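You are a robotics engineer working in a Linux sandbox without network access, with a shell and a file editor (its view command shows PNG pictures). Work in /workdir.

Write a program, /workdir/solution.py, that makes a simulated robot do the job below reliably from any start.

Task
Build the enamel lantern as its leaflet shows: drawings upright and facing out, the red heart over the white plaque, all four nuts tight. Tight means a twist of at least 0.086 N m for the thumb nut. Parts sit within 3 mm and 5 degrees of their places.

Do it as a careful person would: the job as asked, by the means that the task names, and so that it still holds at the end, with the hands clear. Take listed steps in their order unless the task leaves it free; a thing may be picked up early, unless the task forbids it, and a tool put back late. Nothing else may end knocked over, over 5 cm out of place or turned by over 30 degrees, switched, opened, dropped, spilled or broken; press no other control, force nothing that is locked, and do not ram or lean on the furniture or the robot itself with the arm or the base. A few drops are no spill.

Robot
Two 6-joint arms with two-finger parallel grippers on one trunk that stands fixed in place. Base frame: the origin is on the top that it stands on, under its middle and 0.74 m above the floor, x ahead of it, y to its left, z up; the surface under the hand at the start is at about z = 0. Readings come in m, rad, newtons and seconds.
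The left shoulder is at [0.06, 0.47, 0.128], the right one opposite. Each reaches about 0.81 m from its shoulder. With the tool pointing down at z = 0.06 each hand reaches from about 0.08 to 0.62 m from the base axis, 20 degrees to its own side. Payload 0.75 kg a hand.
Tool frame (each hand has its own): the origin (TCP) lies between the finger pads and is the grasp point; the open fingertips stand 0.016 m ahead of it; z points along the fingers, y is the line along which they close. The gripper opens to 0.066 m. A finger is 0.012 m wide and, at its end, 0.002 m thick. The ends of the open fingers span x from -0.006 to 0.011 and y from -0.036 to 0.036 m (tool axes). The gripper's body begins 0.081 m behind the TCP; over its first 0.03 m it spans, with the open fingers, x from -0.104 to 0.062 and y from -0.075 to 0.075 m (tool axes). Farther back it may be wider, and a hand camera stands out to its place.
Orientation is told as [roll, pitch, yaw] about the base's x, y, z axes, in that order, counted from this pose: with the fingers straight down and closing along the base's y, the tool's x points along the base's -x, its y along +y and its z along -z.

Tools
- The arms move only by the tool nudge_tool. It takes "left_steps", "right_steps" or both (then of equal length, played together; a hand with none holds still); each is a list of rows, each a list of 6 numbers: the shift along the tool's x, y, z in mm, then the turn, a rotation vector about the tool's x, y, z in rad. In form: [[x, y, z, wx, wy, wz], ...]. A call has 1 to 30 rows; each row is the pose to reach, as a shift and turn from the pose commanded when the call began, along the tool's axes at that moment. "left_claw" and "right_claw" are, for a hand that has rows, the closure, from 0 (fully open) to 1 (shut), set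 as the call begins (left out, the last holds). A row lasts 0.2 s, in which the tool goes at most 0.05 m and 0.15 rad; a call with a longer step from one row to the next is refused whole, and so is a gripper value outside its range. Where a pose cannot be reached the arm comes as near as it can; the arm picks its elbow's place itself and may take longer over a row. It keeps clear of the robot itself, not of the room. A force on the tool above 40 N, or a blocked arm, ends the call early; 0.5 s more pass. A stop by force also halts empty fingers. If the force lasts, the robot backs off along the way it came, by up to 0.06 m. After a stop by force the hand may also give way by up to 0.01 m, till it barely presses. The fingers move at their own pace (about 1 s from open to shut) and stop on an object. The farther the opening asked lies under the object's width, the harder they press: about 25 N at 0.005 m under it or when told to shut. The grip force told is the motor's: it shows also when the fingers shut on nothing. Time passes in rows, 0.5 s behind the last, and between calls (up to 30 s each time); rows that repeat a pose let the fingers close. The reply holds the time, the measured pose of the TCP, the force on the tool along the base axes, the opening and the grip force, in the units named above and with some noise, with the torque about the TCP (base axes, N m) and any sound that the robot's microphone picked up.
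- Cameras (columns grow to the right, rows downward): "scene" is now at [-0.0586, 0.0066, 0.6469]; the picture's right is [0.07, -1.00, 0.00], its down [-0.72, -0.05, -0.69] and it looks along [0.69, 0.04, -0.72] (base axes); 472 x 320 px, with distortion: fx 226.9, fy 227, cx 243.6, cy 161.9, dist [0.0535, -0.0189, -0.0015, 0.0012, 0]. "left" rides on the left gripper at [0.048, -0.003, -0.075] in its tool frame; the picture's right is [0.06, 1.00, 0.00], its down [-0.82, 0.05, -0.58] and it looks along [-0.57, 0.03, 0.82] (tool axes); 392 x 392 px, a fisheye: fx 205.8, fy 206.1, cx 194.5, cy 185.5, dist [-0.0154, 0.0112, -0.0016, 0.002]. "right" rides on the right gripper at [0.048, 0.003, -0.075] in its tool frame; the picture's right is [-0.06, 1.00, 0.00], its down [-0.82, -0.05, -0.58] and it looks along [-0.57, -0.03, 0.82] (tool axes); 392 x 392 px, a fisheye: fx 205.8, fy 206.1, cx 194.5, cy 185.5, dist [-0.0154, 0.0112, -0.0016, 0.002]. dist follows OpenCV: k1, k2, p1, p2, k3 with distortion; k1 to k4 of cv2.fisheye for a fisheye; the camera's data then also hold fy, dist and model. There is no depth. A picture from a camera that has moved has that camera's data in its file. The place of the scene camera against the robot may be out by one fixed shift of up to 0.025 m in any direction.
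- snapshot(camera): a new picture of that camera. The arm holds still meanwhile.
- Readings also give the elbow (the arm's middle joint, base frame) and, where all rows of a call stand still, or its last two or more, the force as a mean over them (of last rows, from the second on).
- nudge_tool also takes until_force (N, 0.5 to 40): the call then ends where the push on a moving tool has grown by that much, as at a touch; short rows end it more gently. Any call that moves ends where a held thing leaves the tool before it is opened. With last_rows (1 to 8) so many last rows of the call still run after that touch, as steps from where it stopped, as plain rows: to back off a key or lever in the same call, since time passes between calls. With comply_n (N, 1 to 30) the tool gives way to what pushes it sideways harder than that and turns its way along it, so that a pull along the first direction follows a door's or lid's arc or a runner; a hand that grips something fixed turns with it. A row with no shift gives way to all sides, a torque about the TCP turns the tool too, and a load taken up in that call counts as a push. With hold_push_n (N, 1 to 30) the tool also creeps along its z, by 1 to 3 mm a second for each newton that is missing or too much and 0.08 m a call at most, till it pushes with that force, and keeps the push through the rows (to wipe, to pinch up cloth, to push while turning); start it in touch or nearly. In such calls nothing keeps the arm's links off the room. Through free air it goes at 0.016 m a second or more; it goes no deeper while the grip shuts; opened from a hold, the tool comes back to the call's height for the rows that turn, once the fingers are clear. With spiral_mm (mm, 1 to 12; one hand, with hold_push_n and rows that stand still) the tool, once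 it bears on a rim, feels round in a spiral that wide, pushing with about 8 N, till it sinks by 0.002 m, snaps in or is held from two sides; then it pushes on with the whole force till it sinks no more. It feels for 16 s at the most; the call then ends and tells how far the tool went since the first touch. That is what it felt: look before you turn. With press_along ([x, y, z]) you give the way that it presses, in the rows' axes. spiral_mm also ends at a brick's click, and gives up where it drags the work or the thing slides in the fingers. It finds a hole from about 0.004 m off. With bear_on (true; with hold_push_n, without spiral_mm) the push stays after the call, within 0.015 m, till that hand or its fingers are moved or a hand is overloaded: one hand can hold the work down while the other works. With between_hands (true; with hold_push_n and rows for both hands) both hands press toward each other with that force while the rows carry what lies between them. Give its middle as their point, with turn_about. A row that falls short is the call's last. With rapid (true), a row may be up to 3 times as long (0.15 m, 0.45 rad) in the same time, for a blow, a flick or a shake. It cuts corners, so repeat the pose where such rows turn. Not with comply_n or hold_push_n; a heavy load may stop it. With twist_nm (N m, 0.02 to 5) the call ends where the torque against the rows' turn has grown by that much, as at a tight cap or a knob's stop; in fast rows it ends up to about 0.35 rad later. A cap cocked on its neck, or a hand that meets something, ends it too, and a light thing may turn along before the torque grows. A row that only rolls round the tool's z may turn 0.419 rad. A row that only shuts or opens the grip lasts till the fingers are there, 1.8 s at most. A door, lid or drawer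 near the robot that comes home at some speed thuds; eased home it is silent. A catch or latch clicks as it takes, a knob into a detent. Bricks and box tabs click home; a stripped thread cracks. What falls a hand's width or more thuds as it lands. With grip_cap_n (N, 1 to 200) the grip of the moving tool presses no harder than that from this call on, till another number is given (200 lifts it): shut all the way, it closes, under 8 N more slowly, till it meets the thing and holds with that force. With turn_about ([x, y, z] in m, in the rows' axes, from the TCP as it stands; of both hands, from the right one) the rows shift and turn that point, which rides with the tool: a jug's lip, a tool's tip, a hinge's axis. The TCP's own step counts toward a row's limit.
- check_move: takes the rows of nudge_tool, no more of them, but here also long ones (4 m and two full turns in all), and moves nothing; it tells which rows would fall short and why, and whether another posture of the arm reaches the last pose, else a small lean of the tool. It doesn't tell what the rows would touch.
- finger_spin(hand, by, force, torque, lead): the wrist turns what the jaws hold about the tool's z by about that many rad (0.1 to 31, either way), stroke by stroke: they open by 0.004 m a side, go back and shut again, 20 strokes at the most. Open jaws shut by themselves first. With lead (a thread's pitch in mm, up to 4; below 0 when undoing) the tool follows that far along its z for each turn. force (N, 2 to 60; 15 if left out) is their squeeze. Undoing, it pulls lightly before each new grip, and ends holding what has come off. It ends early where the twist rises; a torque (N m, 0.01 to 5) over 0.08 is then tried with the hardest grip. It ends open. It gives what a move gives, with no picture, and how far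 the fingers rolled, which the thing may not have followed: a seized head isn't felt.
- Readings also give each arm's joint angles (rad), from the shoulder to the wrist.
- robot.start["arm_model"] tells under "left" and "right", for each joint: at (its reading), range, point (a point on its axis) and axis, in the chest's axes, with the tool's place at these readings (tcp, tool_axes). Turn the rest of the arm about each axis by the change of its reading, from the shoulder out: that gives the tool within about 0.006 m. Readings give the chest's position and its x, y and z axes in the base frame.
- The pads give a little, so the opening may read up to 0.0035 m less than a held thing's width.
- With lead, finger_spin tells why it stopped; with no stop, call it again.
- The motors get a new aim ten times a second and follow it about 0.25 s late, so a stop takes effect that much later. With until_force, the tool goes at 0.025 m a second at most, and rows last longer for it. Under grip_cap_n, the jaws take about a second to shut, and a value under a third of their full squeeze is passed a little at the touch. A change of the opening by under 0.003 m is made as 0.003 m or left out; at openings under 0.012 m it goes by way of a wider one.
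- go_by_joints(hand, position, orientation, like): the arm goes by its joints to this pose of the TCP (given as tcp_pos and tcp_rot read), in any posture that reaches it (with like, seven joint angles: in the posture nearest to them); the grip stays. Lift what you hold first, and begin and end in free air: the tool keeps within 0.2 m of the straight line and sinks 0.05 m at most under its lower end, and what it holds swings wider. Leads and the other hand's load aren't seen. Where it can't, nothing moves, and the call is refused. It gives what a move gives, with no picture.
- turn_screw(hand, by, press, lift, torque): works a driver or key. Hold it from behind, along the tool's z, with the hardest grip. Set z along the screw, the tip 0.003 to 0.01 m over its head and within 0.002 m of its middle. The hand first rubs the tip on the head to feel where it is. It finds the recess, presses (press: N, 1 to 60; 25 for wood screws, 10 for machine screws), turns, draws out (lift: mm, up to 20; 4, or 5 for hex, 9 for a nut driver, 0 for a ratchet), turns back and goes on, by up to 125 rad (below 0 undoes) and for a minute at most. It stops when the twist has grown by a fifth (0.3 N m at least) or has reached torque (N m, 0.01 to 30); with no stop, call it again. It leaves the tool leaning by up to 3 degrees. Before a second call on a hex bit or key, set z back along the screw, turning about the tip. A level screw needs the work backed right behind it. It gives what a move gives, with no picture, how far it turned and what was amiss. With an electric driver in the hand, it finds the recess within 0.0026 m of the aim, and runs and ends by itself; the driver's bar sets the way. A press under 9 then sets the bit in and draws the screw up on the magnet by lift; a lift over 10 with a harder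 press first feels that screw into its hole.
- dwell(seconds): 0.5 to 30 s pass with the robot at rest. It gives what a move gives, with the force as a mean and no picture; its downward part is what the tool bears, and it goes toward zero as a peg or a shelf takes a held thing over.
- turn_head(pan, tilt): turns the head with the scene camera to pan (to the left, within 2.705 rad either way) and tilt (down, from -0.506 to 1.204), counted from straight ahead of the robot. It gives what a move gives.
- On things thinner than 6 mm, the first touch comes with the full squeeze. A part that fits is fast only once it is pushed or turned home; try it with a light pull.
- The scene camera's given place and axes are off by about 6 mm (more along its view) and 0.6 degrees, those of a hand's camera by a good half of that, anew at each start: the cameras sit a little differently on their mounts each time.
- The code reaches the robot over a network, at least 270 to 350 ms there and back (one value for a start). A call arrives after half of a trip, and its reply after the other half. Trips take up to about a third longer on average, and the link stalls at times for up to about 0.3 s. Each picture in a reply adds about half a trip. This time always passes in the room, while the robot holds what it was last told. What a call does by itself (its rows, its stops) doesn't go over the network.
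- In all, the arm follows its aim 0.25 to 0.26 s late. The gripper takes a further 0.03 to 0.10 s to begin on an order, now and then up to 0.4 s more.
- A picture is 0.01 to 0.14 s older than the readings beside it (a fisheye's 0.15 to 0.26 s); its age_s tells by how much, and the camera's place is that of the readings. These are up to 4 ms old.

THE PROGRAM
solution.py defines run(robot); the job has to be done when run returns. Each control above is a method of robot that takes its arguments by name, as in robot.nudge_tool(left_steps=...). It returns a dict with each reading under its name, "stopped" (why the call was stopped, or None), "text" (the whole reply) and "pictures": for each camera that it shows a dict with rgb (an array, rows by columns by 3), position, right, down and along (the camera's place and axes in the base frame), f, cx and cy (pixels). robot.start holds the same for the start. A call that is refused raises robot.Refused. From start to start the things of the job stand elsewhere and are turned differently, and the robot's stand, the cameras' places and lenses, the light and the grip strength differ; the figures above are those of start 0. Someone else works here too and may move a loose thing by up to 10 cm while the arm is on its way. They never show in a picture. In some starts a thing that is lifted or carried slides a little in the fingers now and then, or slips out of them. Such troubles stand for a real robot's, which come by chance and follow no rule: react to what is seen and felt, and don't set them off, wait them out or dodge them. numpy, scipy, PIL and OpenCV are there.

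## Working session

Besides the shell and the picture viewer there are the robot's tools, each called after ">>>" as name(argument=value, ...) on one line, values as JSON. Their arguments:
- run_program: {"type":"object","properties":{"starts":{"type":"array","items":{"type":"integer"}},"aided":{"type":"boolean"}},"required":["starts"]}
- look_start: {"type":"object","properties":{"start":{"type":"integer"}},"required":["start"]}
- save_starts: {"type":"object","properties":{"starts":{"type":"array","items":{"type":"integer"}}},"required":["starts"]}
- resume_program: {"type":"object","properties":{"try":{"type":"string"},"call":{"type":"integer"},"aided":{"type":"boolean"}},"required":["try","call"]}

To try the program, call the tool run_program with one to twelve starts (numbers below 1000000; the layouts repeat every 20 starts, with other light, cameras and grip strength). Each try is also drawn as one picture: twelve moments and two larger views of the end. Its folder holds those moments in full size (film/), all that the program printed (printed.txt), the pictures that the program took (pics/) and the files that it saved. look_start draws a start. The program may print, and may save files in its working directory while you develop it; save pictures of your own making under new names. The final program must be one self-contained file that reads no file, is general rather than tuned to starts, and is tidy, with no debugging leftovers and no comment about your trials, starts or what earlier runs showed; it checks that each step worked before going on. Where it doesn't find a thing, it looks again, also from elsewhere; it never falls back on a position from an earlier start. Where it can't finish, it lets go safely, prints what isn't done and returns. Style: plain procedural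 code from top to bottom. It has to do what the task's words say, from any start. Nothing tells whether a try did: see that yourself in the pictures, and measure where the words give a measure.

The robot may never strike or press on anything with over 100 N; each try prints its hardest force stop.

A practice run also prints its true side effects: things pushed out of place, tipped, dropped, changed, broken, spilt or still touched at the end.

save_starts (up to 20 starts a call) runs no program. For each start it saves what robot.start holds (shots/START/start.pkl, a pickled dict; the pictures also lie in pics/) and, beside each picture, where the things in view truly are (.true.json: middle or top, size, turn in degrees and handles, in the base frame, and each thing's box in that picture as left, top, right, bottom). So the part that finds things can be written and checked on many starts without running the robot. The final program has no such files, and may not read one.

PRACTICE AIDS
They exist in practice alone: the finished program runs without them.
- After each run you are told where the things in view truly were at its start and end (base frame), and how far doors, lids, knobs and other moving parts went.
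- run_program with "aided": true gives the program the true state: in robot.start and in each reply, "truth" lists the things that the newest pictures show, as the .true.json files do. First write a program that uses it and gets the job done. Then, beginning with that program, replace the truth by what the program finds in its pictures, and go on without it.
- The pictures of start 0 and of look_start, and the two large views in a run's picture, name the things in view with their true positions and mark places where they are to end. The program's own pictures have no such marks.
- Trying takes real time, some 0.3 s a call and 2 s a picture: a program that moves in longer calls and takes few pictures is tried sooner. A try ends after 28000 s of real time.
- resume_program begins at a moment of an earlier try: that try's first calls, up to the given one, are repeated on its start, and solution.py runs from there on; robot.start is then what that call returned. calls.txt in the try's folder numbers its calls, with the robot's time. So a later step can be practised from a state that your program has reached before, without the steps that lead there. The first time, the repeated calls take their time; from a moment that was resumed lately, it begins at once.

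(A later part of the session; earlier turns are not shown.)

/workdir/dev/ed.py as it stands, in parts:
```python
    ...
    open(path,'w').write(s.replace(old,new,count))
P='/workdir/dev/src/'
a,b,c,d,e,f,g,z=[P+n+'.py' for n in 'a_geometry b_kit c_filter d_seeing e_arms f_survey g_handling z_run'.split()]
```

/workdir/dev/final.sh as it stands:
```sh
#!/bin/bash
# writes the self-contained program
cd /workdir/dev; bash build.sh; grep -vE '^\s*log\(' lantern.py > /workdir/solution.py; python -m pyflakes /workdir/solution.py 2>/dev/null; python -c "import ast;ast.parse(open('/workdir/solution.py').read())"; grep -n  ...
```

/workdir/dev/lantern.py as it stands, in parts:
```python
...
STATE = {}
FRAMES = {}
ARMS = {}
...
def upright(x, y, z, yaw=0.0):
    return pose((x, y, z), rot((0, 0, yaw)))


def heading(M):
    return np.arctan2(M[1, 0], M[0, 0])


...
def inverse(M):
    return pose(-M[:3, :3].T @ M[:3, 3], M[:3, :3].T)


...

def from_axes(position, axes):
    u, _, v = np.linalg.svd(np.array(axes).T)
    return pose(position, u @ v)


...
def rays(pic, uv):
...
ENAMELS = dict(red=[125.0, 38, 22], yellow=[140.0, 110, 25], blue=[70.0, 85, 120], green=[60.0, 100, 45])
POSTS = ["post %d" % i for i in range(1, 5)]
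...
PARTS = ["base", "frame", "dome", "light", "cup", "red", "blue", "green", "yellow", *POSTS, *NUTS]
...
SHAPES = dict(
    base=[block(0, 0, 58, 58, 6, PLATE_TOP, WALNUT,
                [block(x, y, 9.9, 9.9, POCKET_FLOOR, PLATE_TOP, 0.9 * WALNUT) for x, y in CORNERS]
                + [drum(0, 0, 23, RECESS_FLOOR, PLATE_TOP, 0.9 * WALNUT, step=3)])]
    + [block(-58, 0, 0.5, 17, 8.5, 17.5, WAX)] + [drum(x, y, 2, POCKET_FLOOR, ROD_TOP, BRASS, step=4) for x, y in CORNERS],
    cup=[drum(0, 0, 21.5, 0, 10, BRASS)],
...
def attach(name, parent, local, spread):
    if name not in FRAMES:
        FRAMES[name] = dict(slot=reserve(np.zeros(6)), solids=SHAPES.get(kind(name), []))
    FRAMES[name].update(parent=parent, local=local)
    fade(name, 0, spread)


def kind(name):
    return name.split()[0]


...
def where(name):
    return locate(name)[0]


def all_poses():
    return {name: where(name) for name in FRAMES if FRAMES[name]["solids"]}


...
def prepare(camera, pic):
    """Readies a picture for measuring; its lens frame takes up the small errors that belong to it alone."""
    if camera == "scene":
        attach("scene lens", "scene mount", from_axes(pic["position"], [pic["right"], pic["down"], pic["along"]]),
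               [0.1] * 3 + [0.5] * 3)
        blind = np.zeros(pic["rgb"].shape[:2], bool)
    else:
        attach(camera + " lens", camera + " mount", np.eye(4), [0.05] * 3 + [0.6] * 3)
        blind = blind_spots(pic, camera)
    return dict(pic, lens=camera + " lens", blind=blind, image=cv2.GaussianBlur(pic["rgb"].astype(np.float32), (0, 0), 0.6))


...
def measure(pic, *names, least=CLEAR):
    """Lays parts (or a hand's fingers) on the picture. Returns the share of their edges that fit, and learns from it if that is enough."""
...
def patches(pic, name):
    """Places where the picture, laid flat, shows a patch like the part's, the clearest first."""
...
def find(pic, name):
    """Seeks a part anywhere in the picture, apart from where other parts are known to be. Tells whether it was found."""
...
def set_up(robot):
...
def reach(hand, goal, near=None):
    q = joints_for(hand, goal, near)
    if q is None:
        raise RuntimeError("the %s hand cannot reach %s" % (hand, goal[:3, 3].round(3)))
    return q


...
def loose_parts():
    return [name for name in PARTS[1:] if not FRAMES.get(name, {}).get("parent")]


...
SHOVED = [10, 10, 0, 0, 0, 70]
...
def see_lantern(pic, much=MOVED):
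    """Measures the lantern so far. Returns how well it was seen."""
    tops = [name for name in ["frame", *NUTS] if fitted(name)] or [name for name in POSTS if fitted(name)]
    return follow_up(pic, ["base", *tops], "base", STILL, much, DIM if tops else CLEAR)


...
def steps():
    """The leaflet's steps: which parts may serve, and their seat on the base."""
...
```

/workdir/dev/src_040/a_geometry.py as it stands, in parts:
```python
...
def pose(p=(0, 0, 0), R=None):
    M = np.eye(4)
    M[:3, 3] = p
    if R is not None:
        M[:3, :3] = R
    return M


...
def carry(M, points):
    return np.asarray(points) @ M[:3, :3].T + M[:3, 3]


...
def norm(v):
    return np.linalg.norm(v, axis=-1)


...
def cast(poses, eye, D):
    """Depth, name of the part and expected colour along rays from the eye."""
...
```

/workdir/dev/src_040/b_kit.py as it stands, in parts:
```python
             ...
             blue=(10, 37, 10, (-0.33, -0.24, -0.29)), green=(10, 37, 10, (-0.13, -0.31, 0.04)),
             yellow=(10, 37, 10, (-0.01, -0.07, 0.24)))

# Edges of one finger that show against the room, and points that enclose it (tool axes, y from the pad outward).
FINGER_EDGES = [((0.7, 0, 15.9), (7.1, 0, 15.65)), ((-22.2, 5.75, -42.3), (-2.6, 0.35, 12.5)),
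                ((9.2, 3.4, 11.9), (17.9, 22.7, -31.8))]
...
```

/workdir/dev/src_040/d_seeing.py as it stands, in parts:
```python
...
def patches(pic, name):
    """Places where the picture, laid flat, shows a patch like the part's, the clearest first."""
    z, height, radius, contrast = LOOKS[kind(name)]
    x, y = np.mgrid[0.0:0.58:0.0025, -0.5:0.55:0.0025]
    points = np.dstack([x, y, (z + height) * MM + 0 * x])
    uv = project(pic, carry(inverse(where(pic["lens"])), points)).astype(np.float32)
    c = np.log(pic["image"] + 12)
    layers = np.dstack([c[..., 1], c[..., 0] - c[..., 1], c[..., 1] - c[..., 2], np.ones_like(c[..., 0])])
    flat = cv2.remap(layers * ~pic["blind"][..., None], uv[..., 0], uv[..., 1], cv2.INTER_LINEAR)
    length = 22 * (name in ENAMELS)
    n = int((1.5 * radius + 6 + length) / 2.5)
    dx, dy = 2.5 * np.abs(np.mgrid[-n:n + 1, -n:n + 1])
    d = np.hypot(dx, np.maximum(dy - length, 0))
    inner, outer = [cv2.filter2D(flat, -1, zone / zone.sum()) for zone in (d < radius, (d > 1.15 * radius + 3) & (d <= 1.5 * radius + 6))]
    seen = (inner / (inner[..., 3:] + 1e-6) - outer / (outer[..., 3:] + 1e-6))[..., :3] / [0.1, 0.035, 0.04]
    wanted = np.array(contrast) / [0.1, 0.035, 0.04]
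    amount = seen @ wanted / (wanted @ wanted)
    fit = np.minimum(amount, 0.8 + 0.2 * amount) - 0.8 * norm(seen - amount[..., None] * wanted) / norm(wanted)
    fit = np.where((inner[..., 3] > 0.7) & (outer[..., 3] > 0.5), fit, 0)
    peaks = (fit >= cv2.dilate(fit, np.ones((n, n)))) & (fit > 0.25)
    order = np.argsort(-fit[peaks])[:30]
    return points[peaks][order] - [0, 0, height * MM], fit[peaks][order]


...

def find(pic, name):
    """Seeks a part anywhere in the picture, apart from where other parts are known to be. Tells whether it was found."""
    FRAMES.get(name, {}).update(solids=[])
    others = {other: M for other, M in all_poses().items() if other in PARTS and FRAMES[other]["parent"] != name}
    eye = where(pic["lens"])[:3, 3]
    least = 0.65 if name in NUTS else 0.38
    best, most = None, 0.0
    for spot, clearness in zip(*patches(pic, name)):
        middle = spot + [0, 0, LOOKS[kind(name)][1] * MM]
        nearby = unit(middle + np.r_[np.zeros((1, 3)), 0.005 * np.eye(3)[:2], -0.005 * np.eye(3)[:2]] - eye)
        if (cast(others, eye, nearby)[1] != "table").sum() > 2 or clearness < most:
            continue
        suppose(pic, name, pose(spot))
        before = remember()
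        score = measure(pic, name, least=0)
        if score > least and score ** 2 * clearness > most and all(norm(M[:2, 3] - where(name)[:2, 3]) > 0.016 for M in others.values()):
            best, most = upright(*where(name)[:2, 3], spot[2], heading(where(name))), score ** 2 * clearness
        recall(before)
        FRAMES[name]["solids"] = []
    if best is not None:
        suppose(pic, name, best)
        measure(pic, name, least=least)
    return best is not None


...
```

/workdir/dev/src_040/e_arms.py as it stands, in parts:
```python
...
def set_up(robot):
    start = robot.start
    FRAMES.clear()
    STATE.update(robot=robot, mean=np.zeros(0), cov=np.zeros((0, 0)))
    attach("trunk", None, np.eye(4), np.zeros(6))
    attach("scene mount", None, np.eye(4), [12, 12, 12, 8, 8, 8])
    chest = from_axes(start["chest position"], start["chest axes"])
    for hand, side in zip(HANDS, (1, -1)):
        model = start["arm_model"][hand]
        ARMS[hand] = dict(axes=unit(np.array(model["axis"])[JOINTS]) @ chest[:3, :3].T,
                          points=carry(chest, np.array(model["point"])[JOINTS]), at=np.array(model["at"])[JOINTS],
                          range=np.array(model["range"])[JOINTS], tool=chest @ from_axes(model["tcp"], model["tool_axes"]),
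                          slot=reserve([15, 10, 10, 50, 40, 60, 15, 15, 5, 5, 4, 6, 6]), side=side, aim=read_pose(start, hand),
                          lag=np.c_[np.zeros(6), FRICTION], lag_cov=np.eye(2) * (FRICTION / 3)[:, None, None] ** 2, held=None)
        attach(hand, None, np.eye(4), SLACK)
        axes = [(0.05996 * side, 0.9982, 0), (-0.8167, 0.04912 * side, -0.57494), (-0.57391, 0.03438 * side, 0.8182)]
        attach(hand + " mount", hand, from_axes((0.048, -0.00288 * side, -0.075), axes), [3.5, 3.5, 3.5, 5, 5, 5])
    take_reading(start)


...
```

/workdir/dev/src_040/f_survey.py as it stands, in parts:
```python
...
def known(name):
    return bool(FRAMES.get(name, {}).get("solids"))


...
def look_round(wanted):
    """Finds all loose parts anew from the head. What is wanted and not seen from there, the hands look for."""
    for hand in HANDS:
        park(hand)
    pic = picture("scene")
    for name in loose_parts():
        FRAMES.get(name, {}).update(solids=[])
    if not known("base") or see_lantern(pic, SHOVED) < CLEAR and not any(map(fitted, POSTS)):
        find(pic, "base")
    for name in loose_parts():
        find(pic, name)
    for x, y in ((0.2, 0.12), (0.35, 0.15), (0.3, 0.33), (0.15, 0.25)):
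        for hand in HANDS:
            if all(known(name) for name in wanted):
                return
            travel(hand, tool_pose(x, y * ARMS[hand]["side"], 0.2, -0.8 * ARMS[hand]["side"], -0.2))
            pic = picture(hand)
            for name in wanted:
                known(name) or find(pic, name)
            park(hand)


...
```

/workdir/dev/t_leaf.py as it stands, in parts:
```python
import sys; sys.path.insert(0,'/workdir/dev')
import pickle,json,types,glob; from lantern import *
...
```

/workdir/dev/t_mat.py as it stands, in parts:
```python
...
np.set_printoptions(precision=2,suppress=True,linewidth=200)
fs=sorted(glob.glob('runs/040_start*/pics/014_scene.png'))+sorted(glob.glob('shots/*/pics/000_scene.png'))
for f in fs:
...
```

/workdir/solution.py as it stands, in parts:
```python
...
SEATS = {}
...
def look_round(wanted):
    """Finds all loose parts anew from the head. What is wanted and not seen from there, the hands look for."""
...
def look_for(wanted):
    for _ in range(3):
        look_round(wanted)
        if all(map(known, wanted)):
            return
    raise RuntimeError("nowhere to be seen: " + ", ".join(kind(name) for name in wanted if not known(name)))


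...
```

View /tmp/m8.png

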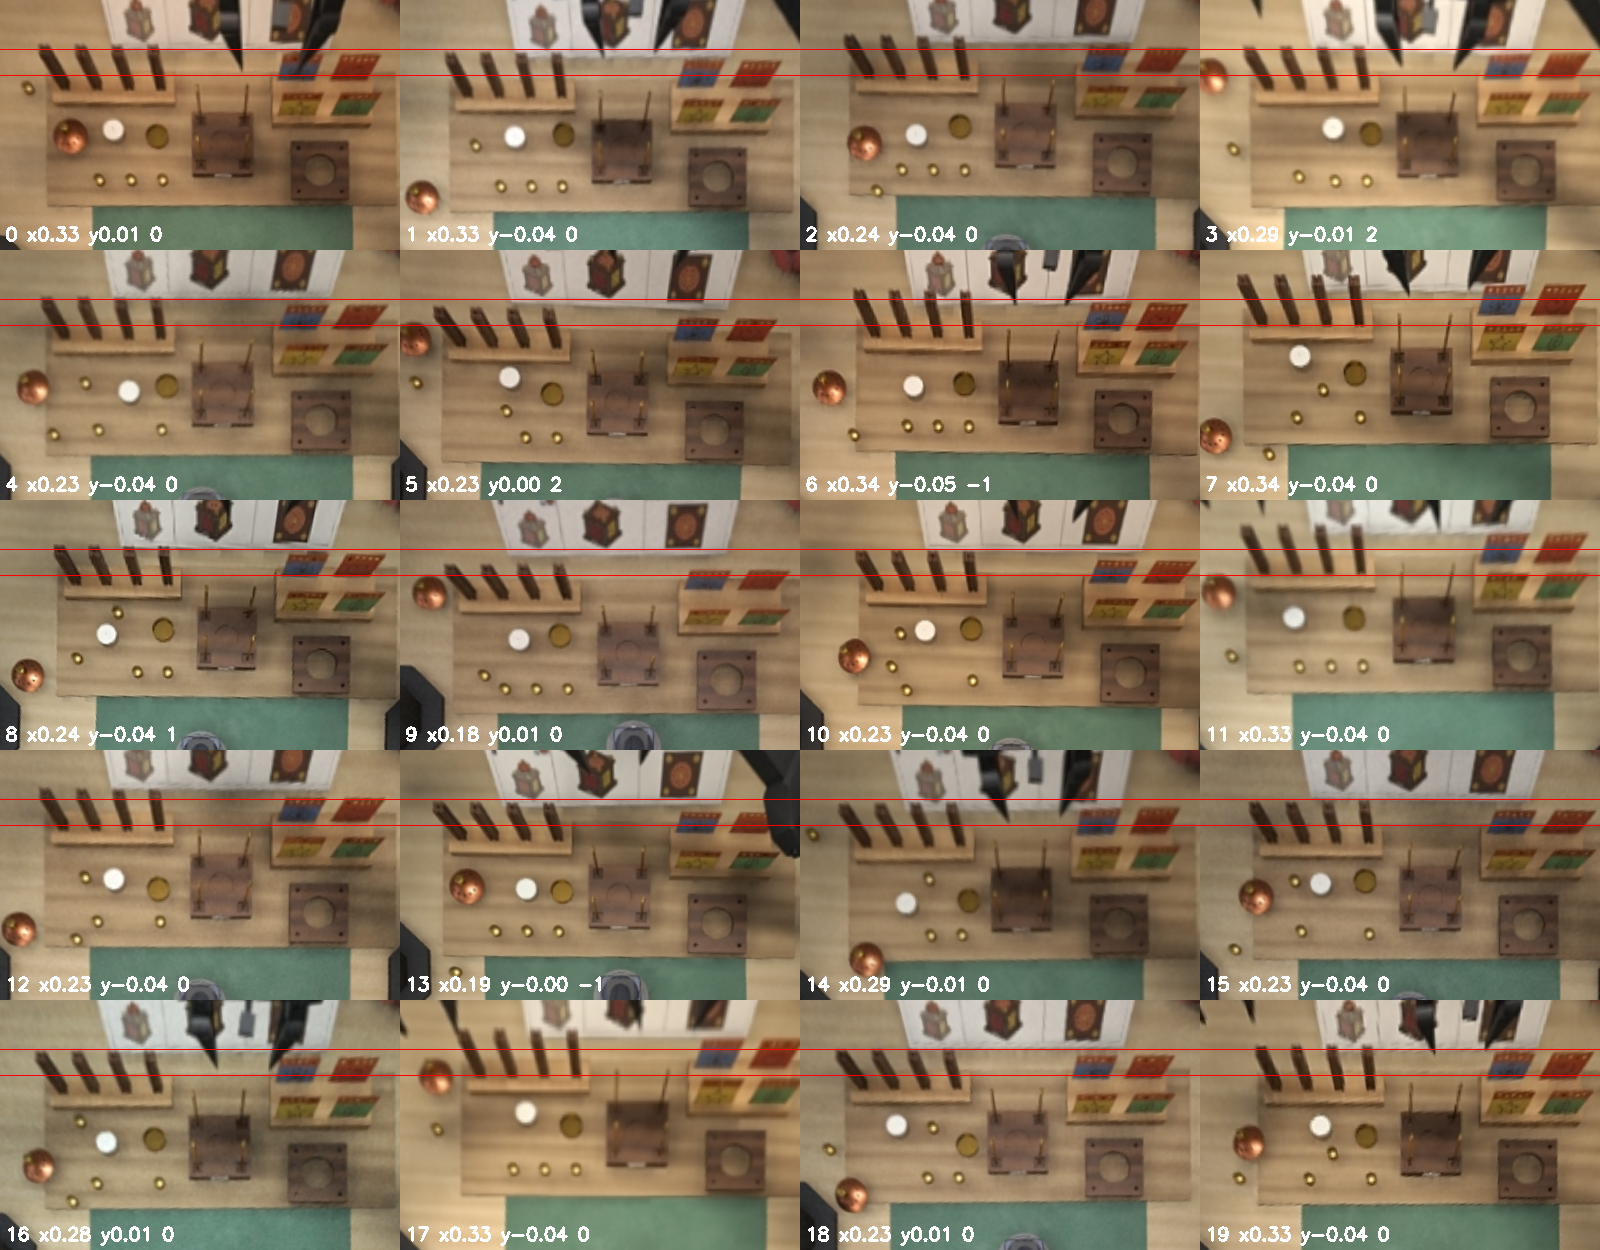

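```bash
cd /workdir && for s in 105 113 127 142; do echo == $s; cat runs/040_start$s/printed.txt; done; cat > dev/t_124.py <<'E'
import sys; sys.path.insert(0,'/workdir/dev')
import pickle,json,types; from lantern import *
import lantern as L
np.set_printoptions(precision=3,suppress=True,linewidth=200)
D='runs/040_start124/pics/'
def load(n):
    pic=json.load(open(D+n+'.json')); pic['rgb']=cv2.imread(D+n+'.png')[...,::-1].copy(); return pic
def fresh(first='014_scene'):
    st=pickle.load(open('shots/4/start.pkl','rb')); set_up(types.SimpleNamespace(start=st)); ARMS['left']['opening']=ARMS['right']['opening']=0.066
    pic=prepare('scene',load(first))
    for n in PARTS: find(pic,n)
    turn,STATE['board']=heading(where('base')),where('base')
    for rack, parts in (("stand", POSTS), ("rack", ENAMELS), ("cradle", ["frame"])):
        attach(rack, None, upright(*np.mean([where(name)[:3, 3] for name in parts], 0), turn), np.zeros(6))
    for (names,seat),n in zip(steps(),['cup','light',*POSTS,'yellow','red','blue','green','frame','nut 1']):
        attach(n,'base',seat,np.zeros(6)); FRAMES[n]['solids']=SHAPES[kind(n)]
def hand_pic(n):
    hand=n.split('_')[1]; pic=load(n)
    M=from_axes(pic['position'],[pic['right'],pic['down'],pic['along']])@inverse(FRAMES[hand+' mount']['local'])
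    ARMS[hand]['q']=reach(hand,M); return prepare(hand,pic)
for n in sys.argv[1:]:
    fresh()
    pic=prepare('scene',load(n)) if 'scene' in n else hand_pic(n)
    for p in loose_parts(): FRAMES[p]['solids']=[]
    print(n,'lantern %.2f'%see_lantern(pic,SHOVED),'base',where('base')[:2,3])
    print('  patches',[(tuple(p[:2].round(3)),round(float(f),2)) for p,f in zip(*patches(pic,'nut 2'))][:6])
    for p in loose_parts():
        if find(pic,p): print('  found',p,where(p)[:3,3],'%.2f'%measure(pic,p,least=2))
E
python dev/t_124.py 645_scene 669_scene 723_scene 739_left 705_left 710_right 714_left 717_right 2>&1 | sed 's/np.float64//g'
```

```text
== 105
the red would not enter its seat
the nut would not enter its seat
The lantern is built.
== 113
the nut is not where it was
The lantern is built.
== 127
the left hand cannot reach [ 0.306 -0.03   0.14 ]
the left hand cannot reach [ 0.306 -0.03   0.14 ]
the left hand cannot reach [ 0.31  -0.032  0.14 ]
The lantern is built.
== 142
the nut is not where it was
The lantern is built.
645_scene lantern 0.77 base [ 0.241 -0.053]
  patches [(((0.162), (0.265)), 0.99), (((0.265), (0.32)), 0.97), (((0.468), (-0.047)), 0.97), (((0.26), (0.205)), 0.93), (((0.515), (-0.172)), 0.63), (((0.365), (-0.112)), 0.53)]
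  found dome [0.253 0.305 0.003] 0.64
  found nut 2 [0.261 0.206 0.005] 0.89
  found nut 3 [0.162 0.267 0.005] 0.87
669_scene lantern 0.77 base [ 0.241 -0.053]
  patches [(((0.162), (0.268)), 0.97), (((0.265), (0.32)), 0.94), (((0.468), (-0.047)), 0.92), (((0.518), (-0.172)), 0.59), (((0.515), (-0.225)), 0.58), (((0.365), (-0.11)), 0.55)]
  found dome [0.253 0.305 0.004] 0.65
  found nut 2 [0.162 0.267 0.005] 0.86
  found nut 3 [ 0.101 -0.054  0.005] 0.70
723_scene lantern 0.75 base [ 0.241 -0.053]
  patches [(((0.265), (0.32)), 0.95), (((0.47), (-0.05)), 0.95), (((0.488), (-0.05)), 0.81), (((0.515), (-0.222)), 0.57), (((0.515), (-0.172)), 0.55), (((0.365), (-0.11)), 0.55)]
  found dome [0.253 0.305 0.004] 0.62
739_left lantern 0.65 base [ 0.228 -0.049]
  patches [(((0.32), (-0.208)), 1.06), (((0.26), (0.328)), 1.04), (((0.24), (-0.115)), 1.03), (((0.458), (-0.068)), 0.94), (((0.275), (-0.152)), 0.93), (((0.332), (-0.23)), 0.84)]
  found dome [0.257 0.312 0.001] 0.59
705_left lantern 0.53 base [ 0.234 -0.048]
  patches [(((0.265), (0.328)), 1.09), (((0.475), (-0.068)), 0.96), (((0.345), (-0.225)), 0.94), (((0.488), (-0.08)), 0.89), (((0.335), (-0.202)), 0.82), (((0.54), (-0.242)), 0.81)]
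  found dome [0.262 0.313 0.003] 0.52
710_right lantern 0.53 base [ 0.236 -0.045]
  patches [(((0.345), (-0.05)), 1.0), (((0.495), (-0.037)), 0.89), (((0.468), (-0.04)), 0.87), (((0.322), (-0.057)), 0.82), (((0.228), (-0.085)), 0.53), (((0.202), (-0.057)), 0.53)]
714_left lantern 0.64 base [ 0.251 -0.043]
  patches [(((0.46), (-0.073)), 1.03), (((0.103), (-0.045)), 0.94), (((0.13), (-0.087)), 0.66), (((0.11), (-0.003)), 0.56), (((0.158), (-0.118)), 0.52), (((0.455), (0.08)), 0.5)]
  found dome [0.251 0.317 0.004] 0.75
717_right lantern 0.69 base [ 0.235 -0.045]
  patches [(((0.198), (-0.073)), 1.08), (((0.228), (-0.075)), 0.97), (((0.45), (-0.032)), 0.97), (((0.465), (-0.03)), 0.95), (((0.25), (-0.07)), 0.92), (((0.1), (0.005)), 0.9)]
  found nut 2 [ 0.092 -0.     0.005] 0.73
```

```bash
cd /workdir && cat dev/ed.py && python - <<'E'
import re
def sub(f,old,new):
    p='/workdir/dev/src/'+f; s=open(p).read(); assert s.count(old)==1,(f,old,s.count(old)); open(p,'w').write(s.replace(old,new))
sub('b_kit.py','''             yellow=(10, 37, 10, (-0.01, -0.07, 0.24)))
''','''             yellow=(10, 37, 10, (-0.01, -0.07, 0.24)))
# What a patch gains in these three where the part stands on the green mat instead of on wood.
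MAT_CONTRAST = np.array([0.07, 0.3, 0.09])
''')
sub('d_seeing.py','''    seen = (inner / (inner[..., 3:] + 1e-6) - outer / (outer[..., 3:] + 1e-6))[..., :3] / [0.1, 0.035, 0.04]
    wanted = np.array(contrast) / [0.1, 0.035, 0.04]
    amount = seen @ wanted / (wanted @ wanted)
''','''    patch, ground = [zone[..., :3] / (zone[..., 3:] + 1e-6) for zone in (inner, outer)]
    on_mat = np.clip((0.08 - ground[..., 1:2]) / 0.3, 0, 1) * (name not in ENAMELS)
    seen, wanted = np.array([patch - ground, contrast + on_mat * MAT_CONTRAST]) / [0.1, 0.035, 0.04]
    amount = (seen * wanted).sum(2) / norm(wanted) ** 2
''')
sub('d_seeing.py','''def find(pic, name):
''','''def on_leaflet(eye, spot):
    """Whether the line of sight to a spot meets the leaflet behind the board, whose drawings look like parts."""
    along, across, _ = carry(inverse(STATE["board"]), [eye, spot]).T
    return along[1] > 0.18 and abs(np.interp(0.18, along, across)) < 0.25


def find(pic, name):
''')
sub('d_seeing.py','''        if (cast(others, eye, nearby)[1] != "table").sum() > 2 or clearness < most:
''','''        if (cast(others, eye, nearby)[1] != "table").sum() > 2 or clearness < most or "board" in STATE and on_leaflet(eye, spot):
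''')
sub('f_survey.py','''        find(pic, "base")
    for name in loose_parts():
        find(pic, name)
    for x, y in ((0.2, 0.12), (0.35, 0.15), (0.3, 0.33), (0.15, 0.25)):
''','''        find(pic, "base")
    if known("base"):
        STATE.setdefault("board", where("base"))
    for name in loose_parts():
        find(pic, name)
    short_of_leaflet = np.clip(STATE.get("board", pose())[0, 3] + 0.07, 0.25, 0.35)
    for x, y in ((0.2, 0.12), (short_of_leaflet, 0.15), (0.3, 0.33), (0.15, 0.25)):
''')
sub('e_arms.py','''    FRAMES.clear()
''','''    FRAMES.clear()
    STATE.clear()
''')
E
bash dev/build.sh; python dev/t_124.py 645_scene 669_scene 723_scene 739_left 705_left 710_right 714_left 717_right 2>&1 | sed 's/np.float64//g'
```

```text
def sub(path, old, new, count=1):
    s=open(path).read()
    assert s.count(old)>=1, (path, old)
    open(path,'w').write(s.replace(old,new,count))
P='/workdir/dev/src/'
a,b,c,d,e,f,g,z=[P+n+'.py' for n in 'a_geometry b_kit c_filter d_seeing e_arms f_survey g_handling z_run'.split()]
645_scene lantern 0.77 base [ 0.241 -0.053]
  patches [(((0.162), (0.265)), 0.99), (((0.265), (0.32)), 0.97), (((0.468), (-0.047)), 0.97), (((0.26), (0.205)), 0.93), (((0.09), (-0.083)), 0.79), (((0.515), (-0.172)), 0.63)]
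  found dome [0.253 0.305 0.003] 0.64
  found nut 2 [0.261 0.206 0.005] 0.89
  found nut 3 [0.162 0.267 0.005] 0.86
  found nut 4 [ 0.091 -0.081  0.005] 0.93
669_scene lantern 0.77 base [ 0.241 -0.053]
  patches [(((0.162), (0.268)), 0.97), (((0.265), (0.32)), 0.94), (((0.468), (-0.047)), 0.92), (((0.105), (-0.055)), 0.91), (((0.09), (-0.085)), 0.81), (((0.518), (-0.172)), 0.59)]
  found dome [0.253 0.305 0.004] 0.65
  found nut 2 [0.162 0.267 0.005] 0.87
  found nut 3 [ 0.091 -0.086  0.005] 0.91
  found nut 4 [ 0.101 -0.054  0.005] 0.71
723_scene lantern 0.75 base [ 0.241 -0.053]
  patches [(((0.265), (0.32)), 0.95), (((0.47), (-0.05)), 0.95), (((0.092), (-0.087)), 0.92), (((0.095), (-0.013)), 0.83), (((0.488), (-0.05)), 0.81), (((0.515), (-0.222)), 0.57)]
  found dome [0.253 0.305 0.004] 0.62
  found nut 2 [ 0.091 -0.09   0.005] 0.77
739_left lantern 0.65 base [ 0.228 -0.049]
  patches [(((0.32), (-0.208)), 1.06), (((0.26), (0.328)), 1.05), (((0.24), (-0.115)), 1.03), (((0.458), (-0.068)), 0.94), (((0.272), (-0.155)), 0.93), (((0.088), (-0.008)), 0.9)]
  found dome [0.257 0.312 0.001] 0.59
705_left lantern 0.53 base [ 0.234 -0.048]
  patches [(((0.265), (0.328)), 1.09), (((0.475), (-0.068)), 0.95), (((0.345), (-0.225)), 0.95), (((0.488), (-0.08)), 0.89), (((0.1), (-0.005)), 0.87), (((0.335), (-0.202)), 0.83)]
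  found dome [0.262 0.313 0.003] 0.52
710_right lantern 0.53 base [ 0.236 -0.045]
  patches [(((0.345), (-0.05)), 1.0), (((0.09), (-0.075)), 0.99), (((0.495), (-0.037)), 0.89), (((0.468), (-0.04)), 0.87), (((0.322), (-0.057)), 0.82), (((0.095), (0.0)), 0.77)]
714_left lantern 0.69 base [ 0.238 -0.049]
  patches [(((0.095), (-0.065)), 1.13), (((0.455), (-0.078)), 0.99), (((0.092), (-0.01)), 0.87), (((0.122), (-0.095)), 0.68), (((0.45), (0.078)), 0.5), (((0.15), (-0.128)), 0.5)]
  found dome [0.247 0.312 0.004] 0.73
717_right lantern 0.68 base [ 0.235 -0.045]
  patches [(((0.198), (-0.073)), 1.08), (((0.095), (-0.065)), 1.02), (((0.225), (-0.073)), 0.97), (((0.45), (-0.032)), 0.97), (((0.085), (0.003)), 0.96), (((0.465), (-0.03)), 0.95)]
```

```bash
cd /workdir && cat > dev/t_mat2.py <<'E'
"""old against new search: on the first head pictures as they are, and with the wood round the loose parts recoloured as the mat"""
import sys; sys.path.insert(0,'/workdir/dev')
import pickle,json,types,glob,importlib.util,numpy as np,cv2
import lantern as N
sp=importlib.util.spec_from_file_location('old','/workdir/dev/solution_040.py'); O=importlib.util.module_from_spec(sp); sp.loader.exec_module(O)
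st=pickle.load(open('shots/4/start.pkl','rb'))
def search(L,pic):
    L.STATE.clear(); L.set_up(types.SimpleNamespace(start=st)); p=L.prepare('scene',pic); L.find(p,'base')
    if L is N and L.known('base'): L.STATE['board']=L.where('base')
    for n in L.PARTS[1:]: L.find(p,n)
    return p,{n:L.where(n)[:2,3] for n in L.PARTS if L.known(n)}
def cmp(a,b):
    miss=[n for n in a if not any(N.kind(m)==N.kind(n) and N.norm(a[n]-b[m])<0.012 for m in b)]
    extra=[(m,b[m].round(2).tolist()) for m in b if not any(N.kind(m)==N.kind(n) and N.norm(a[n]-b[m])<0.012 for n in a)]
    return 'miss',miss,'extra',extra
fs=sorted(glob.glob('runs/040_start*/pics/01[3-6]_scene.png'))+sorted(glob.glob('runs/038_start*/pics/01[3-6]_scene.png'))
for f in fs[int(sys.argv[1])::2]:
    pic=json.load(open(f[:-3]+'json')); pic['rgb']=cv2.imread(f)[...,::-1].copy()
    _,a=search(O,pic); p,b=search(N,pic)
    h,w=pic['rgb'].shape[:2]; lens=N.where('scene lens'); v,u=np.mgrid[:h*2,:w*2]; uv=np.c_[u.ravel(),v.ravel()]/2-0.25
    D=N.rays(pic,uv)@lens[:3,:3].T; depth,owner,_=N.cast({n:M for n,M in N.all_poses().items()},lens[:3,3],D)
    P=N.carry(N.inverse(N.where('base')),lens[:3,3]+D*depth[:,None])
    m=((owner=='table')&(P[:,0]<0.075)&(P[:,1]>0.07)).reshape(h*2,w*2).astype(np.float32); m=cv2.GaussianBlur(cv2.resize(m,(w,h),interpolation=cv2.INTER_AREA),(0,0),0.7)
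    c=np.log(pic['rgb']+12.); wood=cv2.medianBlur(pic['rgb'],21).astype(float); m*=wood[...,0]>wood[...,1]
    rgb=np.clip(pic['rgb']+m[...,None]*(wood+12)*(np.exp([-0.49,-0.09,0.025])-1),0,255).astype(np.uint8); q=dict(pic,rgb=rgb)
    cv2.imwrite('/tmp/syn_%s.png'%f.split('/')[1],rgb[...,::-1])
    print(f.split('/')[1],len(a),'| same picture',*cmp(a,b),'| mat, old',*cmp(a,search(O,q)[1]),'| mat, new',*cmp(a,search(N,q)[1]),flush=True)
E
export OMP_NUM_THREADS=1 OPENBLAS_NUM_THREADS=1; time (python dev/t_mat2.py 0 > /tmp/o0 2>&1 & python dev/t_mat2.py 1 > /tmp/o1 2>&1; wait); cat /tmp/o0 /tmp/o1
```

```text
040_start105 17 | same picture miss [] extra [] | mat, old miss ['nut 1', 'nut 2', 'nut 3'] extra [] | mat, new miss [] extra []
040_start112 17 | same picture miss [] extra [] | mat, old miss ['light', 'nut 1', 'nut 2', 'nut 3', 'nut 4'] extra [('light', [0.42, 0.08])] | mat, new miss [] extra []
040_start115 17 | same picture miss [] extra [] | mat, old miss ['nut 1'] extra [] | mat, new miss [] extra []
040_start117 17 | same picture miss [] extra [] | mat, old miss ['nut 1', 'nut 2', 'nut 3', 'nut 4'] extra [] | mat, new miss [] extra []
040_start124 17 | same picture miss [] extra [] | mat, old miss ['light', 'nut 1', 'nut 3', 'nut 4'] extra [('light', [0.43, 0.14])] | mat, new miss [] extra []
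040_start130 17 | same picture miss [] extra [] | mat, old miss ['nut 1', 'nut 2', 'nut 3', 'nut 4'] extra [] | mat, new miss [] extra []
038_start21 17 | same picture miss [] extra [] | mat, old miss ['nut 1', 'nut 2', 'nut 3', 'nut 4'] extra [] | mat, new miss [] extra []
038_start23 17 | same picture miss [] extra [] | mat, old miss ['nut 1', 'nut 2', 'nut 3', 'nut 4'] extra [] | mat, new miss [] extra []
038_start26 17 | same picture miss [] extra [] | mat, old miss ['light', 'nut 1', 'nut 2', 'nut 3', 'nut 4'] extra [('light', [0.51, 0.23])] | mat, new miss [] extra []
038_start29 17 | same picture miss [] extra [] | mat, old miss ['nut 1', 'nut 3', 'nut 4'] extra [] | mat, new miss [] extra []
038_start32 17 | same picture miss [] extra [] | mat, old miss ['light', 'nut 1', 'nut 2', 'nut 3', 'nut 4'] extra [('light', [0.44, 0.14])] | mat, new miss [] extra []
038_start38 17 | same picture miss [] extra [] | mat, old miss ['nut 1', 'nut 2', 'nut 3', 'nut 4'] extra [] | mat, new miss [] extra []
040_start109 17 | same picture miss [] extra [] | mat, old miss ['nut 1', 'nut 2', 'nut 3', 'nut 4'] extra [('nut 1', [0.58, 0.22])] | mat, new miss [] extra []
040_start113 17 | same picture miss [] extra [] | mat, old miss ['light', 'nut 1', 'nut 2', 'nut 3', 'nut 4'] extra [('light', [0.39, 0.0]), ('nut 1', [0.59, 0.18]), ('nut 2', [0.37, -0.16])] | mat, new miss [] extra []
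040_start116 17 | same picture miss [] extra [] | mat, old miss ['light', 'nut 1', 'nut 2'] extra [('light', [0.44, 0.23])] | mat, new miss [] extra []
040_start119 17 | same picture miss [] extra [] | mat, old miss ['nut 1', 'nut 2', 'nut 4'] extra [] | mat, new miss [] extra []
040_start127 17 | same picture miss [] extra [] | mat, old miss ['nut 2', 'nut 3', 'nut 4'] extra [('nut 2', [0.57, -0.18])] | mat, new miss [] extra []
040_start142 17 | same picture miss [] extra [] | mat, old miss ['light', 'nut 1', 'nut 2', 'nut 3'] extra [('light', [0.45, 0.15]), ('nut 2', [0.41, -0.18])] | mat, new miss [] extra []
038_start22 17 | same picture miss [] extra [] | mat, old miss ['light', 'nut 1', 'nut 2', 'nut 3', 'nut 4'] extra [('light', [0.58, 0.18])] | mat, new miss [] extra []
038_start25 17 | same picture miss [] extra [] | mat, old miss ['nut 1', 'nut 2', 'nut 3'] extra [] | mat, new miss [] extra []
038_start28 17 | same picture miss [] extra [] | mat, old miss ['light', 'nut 1', 'nut 2', 'nut 3'] extra [('light', [0.43, 0.15])] | mat, new miss [] extra []
038_start31 17 | same picture miss [] extra [] | mat, old miss ['nut 1', 'nut 2', 'nut 3', 'nut 4'] extra [] | mat, new miss [] extra []
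038_start34 17 | same picture miss [] extra [] | mat, old miss ['light', 'nut 2', 'nut 3'] extra [('light', [0.47, 0.22])] | mat, new miss [] extra []
038_start40 17 | same picture miss [] extra [] | mat, old miss ['nut 1', 'nut 2', 'nut 3'] extra [] | mat, new miss [] extra []
real	3m16.286s
user	6m17.027s
sys	0m1.149s
```

```bash
cd /workdir && python - <<'E'
p='/workdir/dev/src/e_arms.py'; s=open(p).read()
old='''    FRAMES.clear()
    STATE.clear()
'''
assert s.count(old)==1
open(p,'w').write(s.replace(old,'''    for table in (STATE, FRAMES, ARMS, SEATS):
        table.clear()
'''))
E
bash dev/final.sh; diff dev/solution_040.py solution.py; cp solution.py dev/solution_041.py; cp -r dev/src dev/src_041
cat > /tmp/mock.py <<'E'
import sys,pickle,json,types,cv2,numpy as np
sys.path.insert(0,'/workdir'); import solution as S
st=pickle.load(open('/workdir/shots/9/start.pkl','rb'))
f='/workdir/runs/040_start109/pics/014_scene'; pic=json.load(open(f+'.json')); pic['rgb']=cv2.imread(f+'.png')[...,::-1].copy()
blank=dict(st['pictures']['left']); blank['rgb']=np.full_like(blank['rgb'],120)
S.set_up(types.SimpleNamespace(start=st,snapshot=lambda camera:dict(pictures={camera:pic if camera=='scene' else blank})))
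def travel(hand,goal,*a,**k): S.ARMS[hand]['q']=S.reach(hand,goal); print(hand,goal[:3,3].round(3))
S.travel=travel
S.look_for(['base','frame',*S.ENAMELS,*S.POSTS]); print(sum(map(S.known,S.PARTS)),S.STATE['board'][:3,3])
S.find=lambda pic,name:False
S.look_round(['nut 1'])
E
python /tmp/mock.py | tr '\n' ';'; rm -rf /workdir/__pycache__
```

```text
1505 /workdir/solution.py
290a291,292
> # What a patch gains in these three where the part stands on the green mat instead of on wood.
> MAT_CONTRAST = np.array([0.07, 0.3, 0.09])
589,591c591,594
<     seen = (inner / (inner[..., 3:] + 1e-6) - outer / (outer[..., 3:] + 1e-6))[..., :3] / [0.1, 0.035, 0.04]
<     wanted = np.array(contrast) / [0.1, 0.035, 0.04]
<     amount = seen @ wanted / (wanted @ wanted)
---
>     patch, ground = [zone[..., :3] / (zone[..., 3:] + 1e-6) for zone in (inner, outer)]
>     on_mat = np.clip((0.08 - ground[..., 1:2]) / 0.3, 0, 1) * (name not in ENAMELS)
>     seen, wanted = np.array([patch - ground, contrast + on_mat * MAT_CONTRAST]) / [0.1, 0.035, 0.04]
>     amount = (seen * wanted).sum(2) / norm(wanted) ** 2
611a615,620
> def on_leaflet(eye, spot):
>     """Whether the line of sight to a spot meets the leaflet behind the board, whose drawings look like parts."""
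>     along, across, _ = carry(inverse(STATE["board"]), [eye, spot]).T
>     return along[1] > 0.18 and abs(np.interp(0.18, along, across)) < 0.25
> 
> 
622c631
<         if (cast(others, eye, nearby)[1] != "table").sum() > 2 or clearness < most:
---
>         if (cast(others, eye, nearby)[1] != "table").sum() > 2 or clearness < most or "board" in STATE and on_leaflet(eye, spot):
682c691,692
<     FRAMES.clear()
---
>     for table in (STATE, FRAMES, ARMS, SEATS):
>         table.clear()
917a928,929
>     if known("base"):
>         STATE.setdefault("board", where("base"))
920c932,933
<     for x, y in ((0.2, 0.12), (0.35, 0.15), (0.3, 0.33), (0.15, 0.25)):
---
>     short_of_leaflet = np.clip(STATE.get("board", pose())[0, 3] + 0.07, 0.25, 0.35)
>     for x, y in ((0.2, 0.12), (short_of_leaflet, 0.15), (0.3, 0.33), (0.15, 0.25)):
right [ 0.35 -0.47  0.26];17 [0.18387119 0.01972485 0.00551713];left [0.2  0.12 0.2 ];left [0.35 0.47 0.26];right [ 0.2  -0.12  0.2 ];right [ 0.35 -0.47  0.26];left [0.254 0.15  0.2  ];left [0.35 0.47 0.26];right [ 0.254 -0.15   0.2  ];right [ 0.35 -0.47  0.26];left [0.3  0.33 0.2 ];left [0.35 0.47 0.26];right [ 0.3  -0.33  0.2 ];right [ 0.35 -0.47  0.26];left [0.15 0.25 0.2 ];left [0.35 0.47 0.26];right [ 0.15 -0.25  0.2 ];right [ 0.35 -0.47  0.26];
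```

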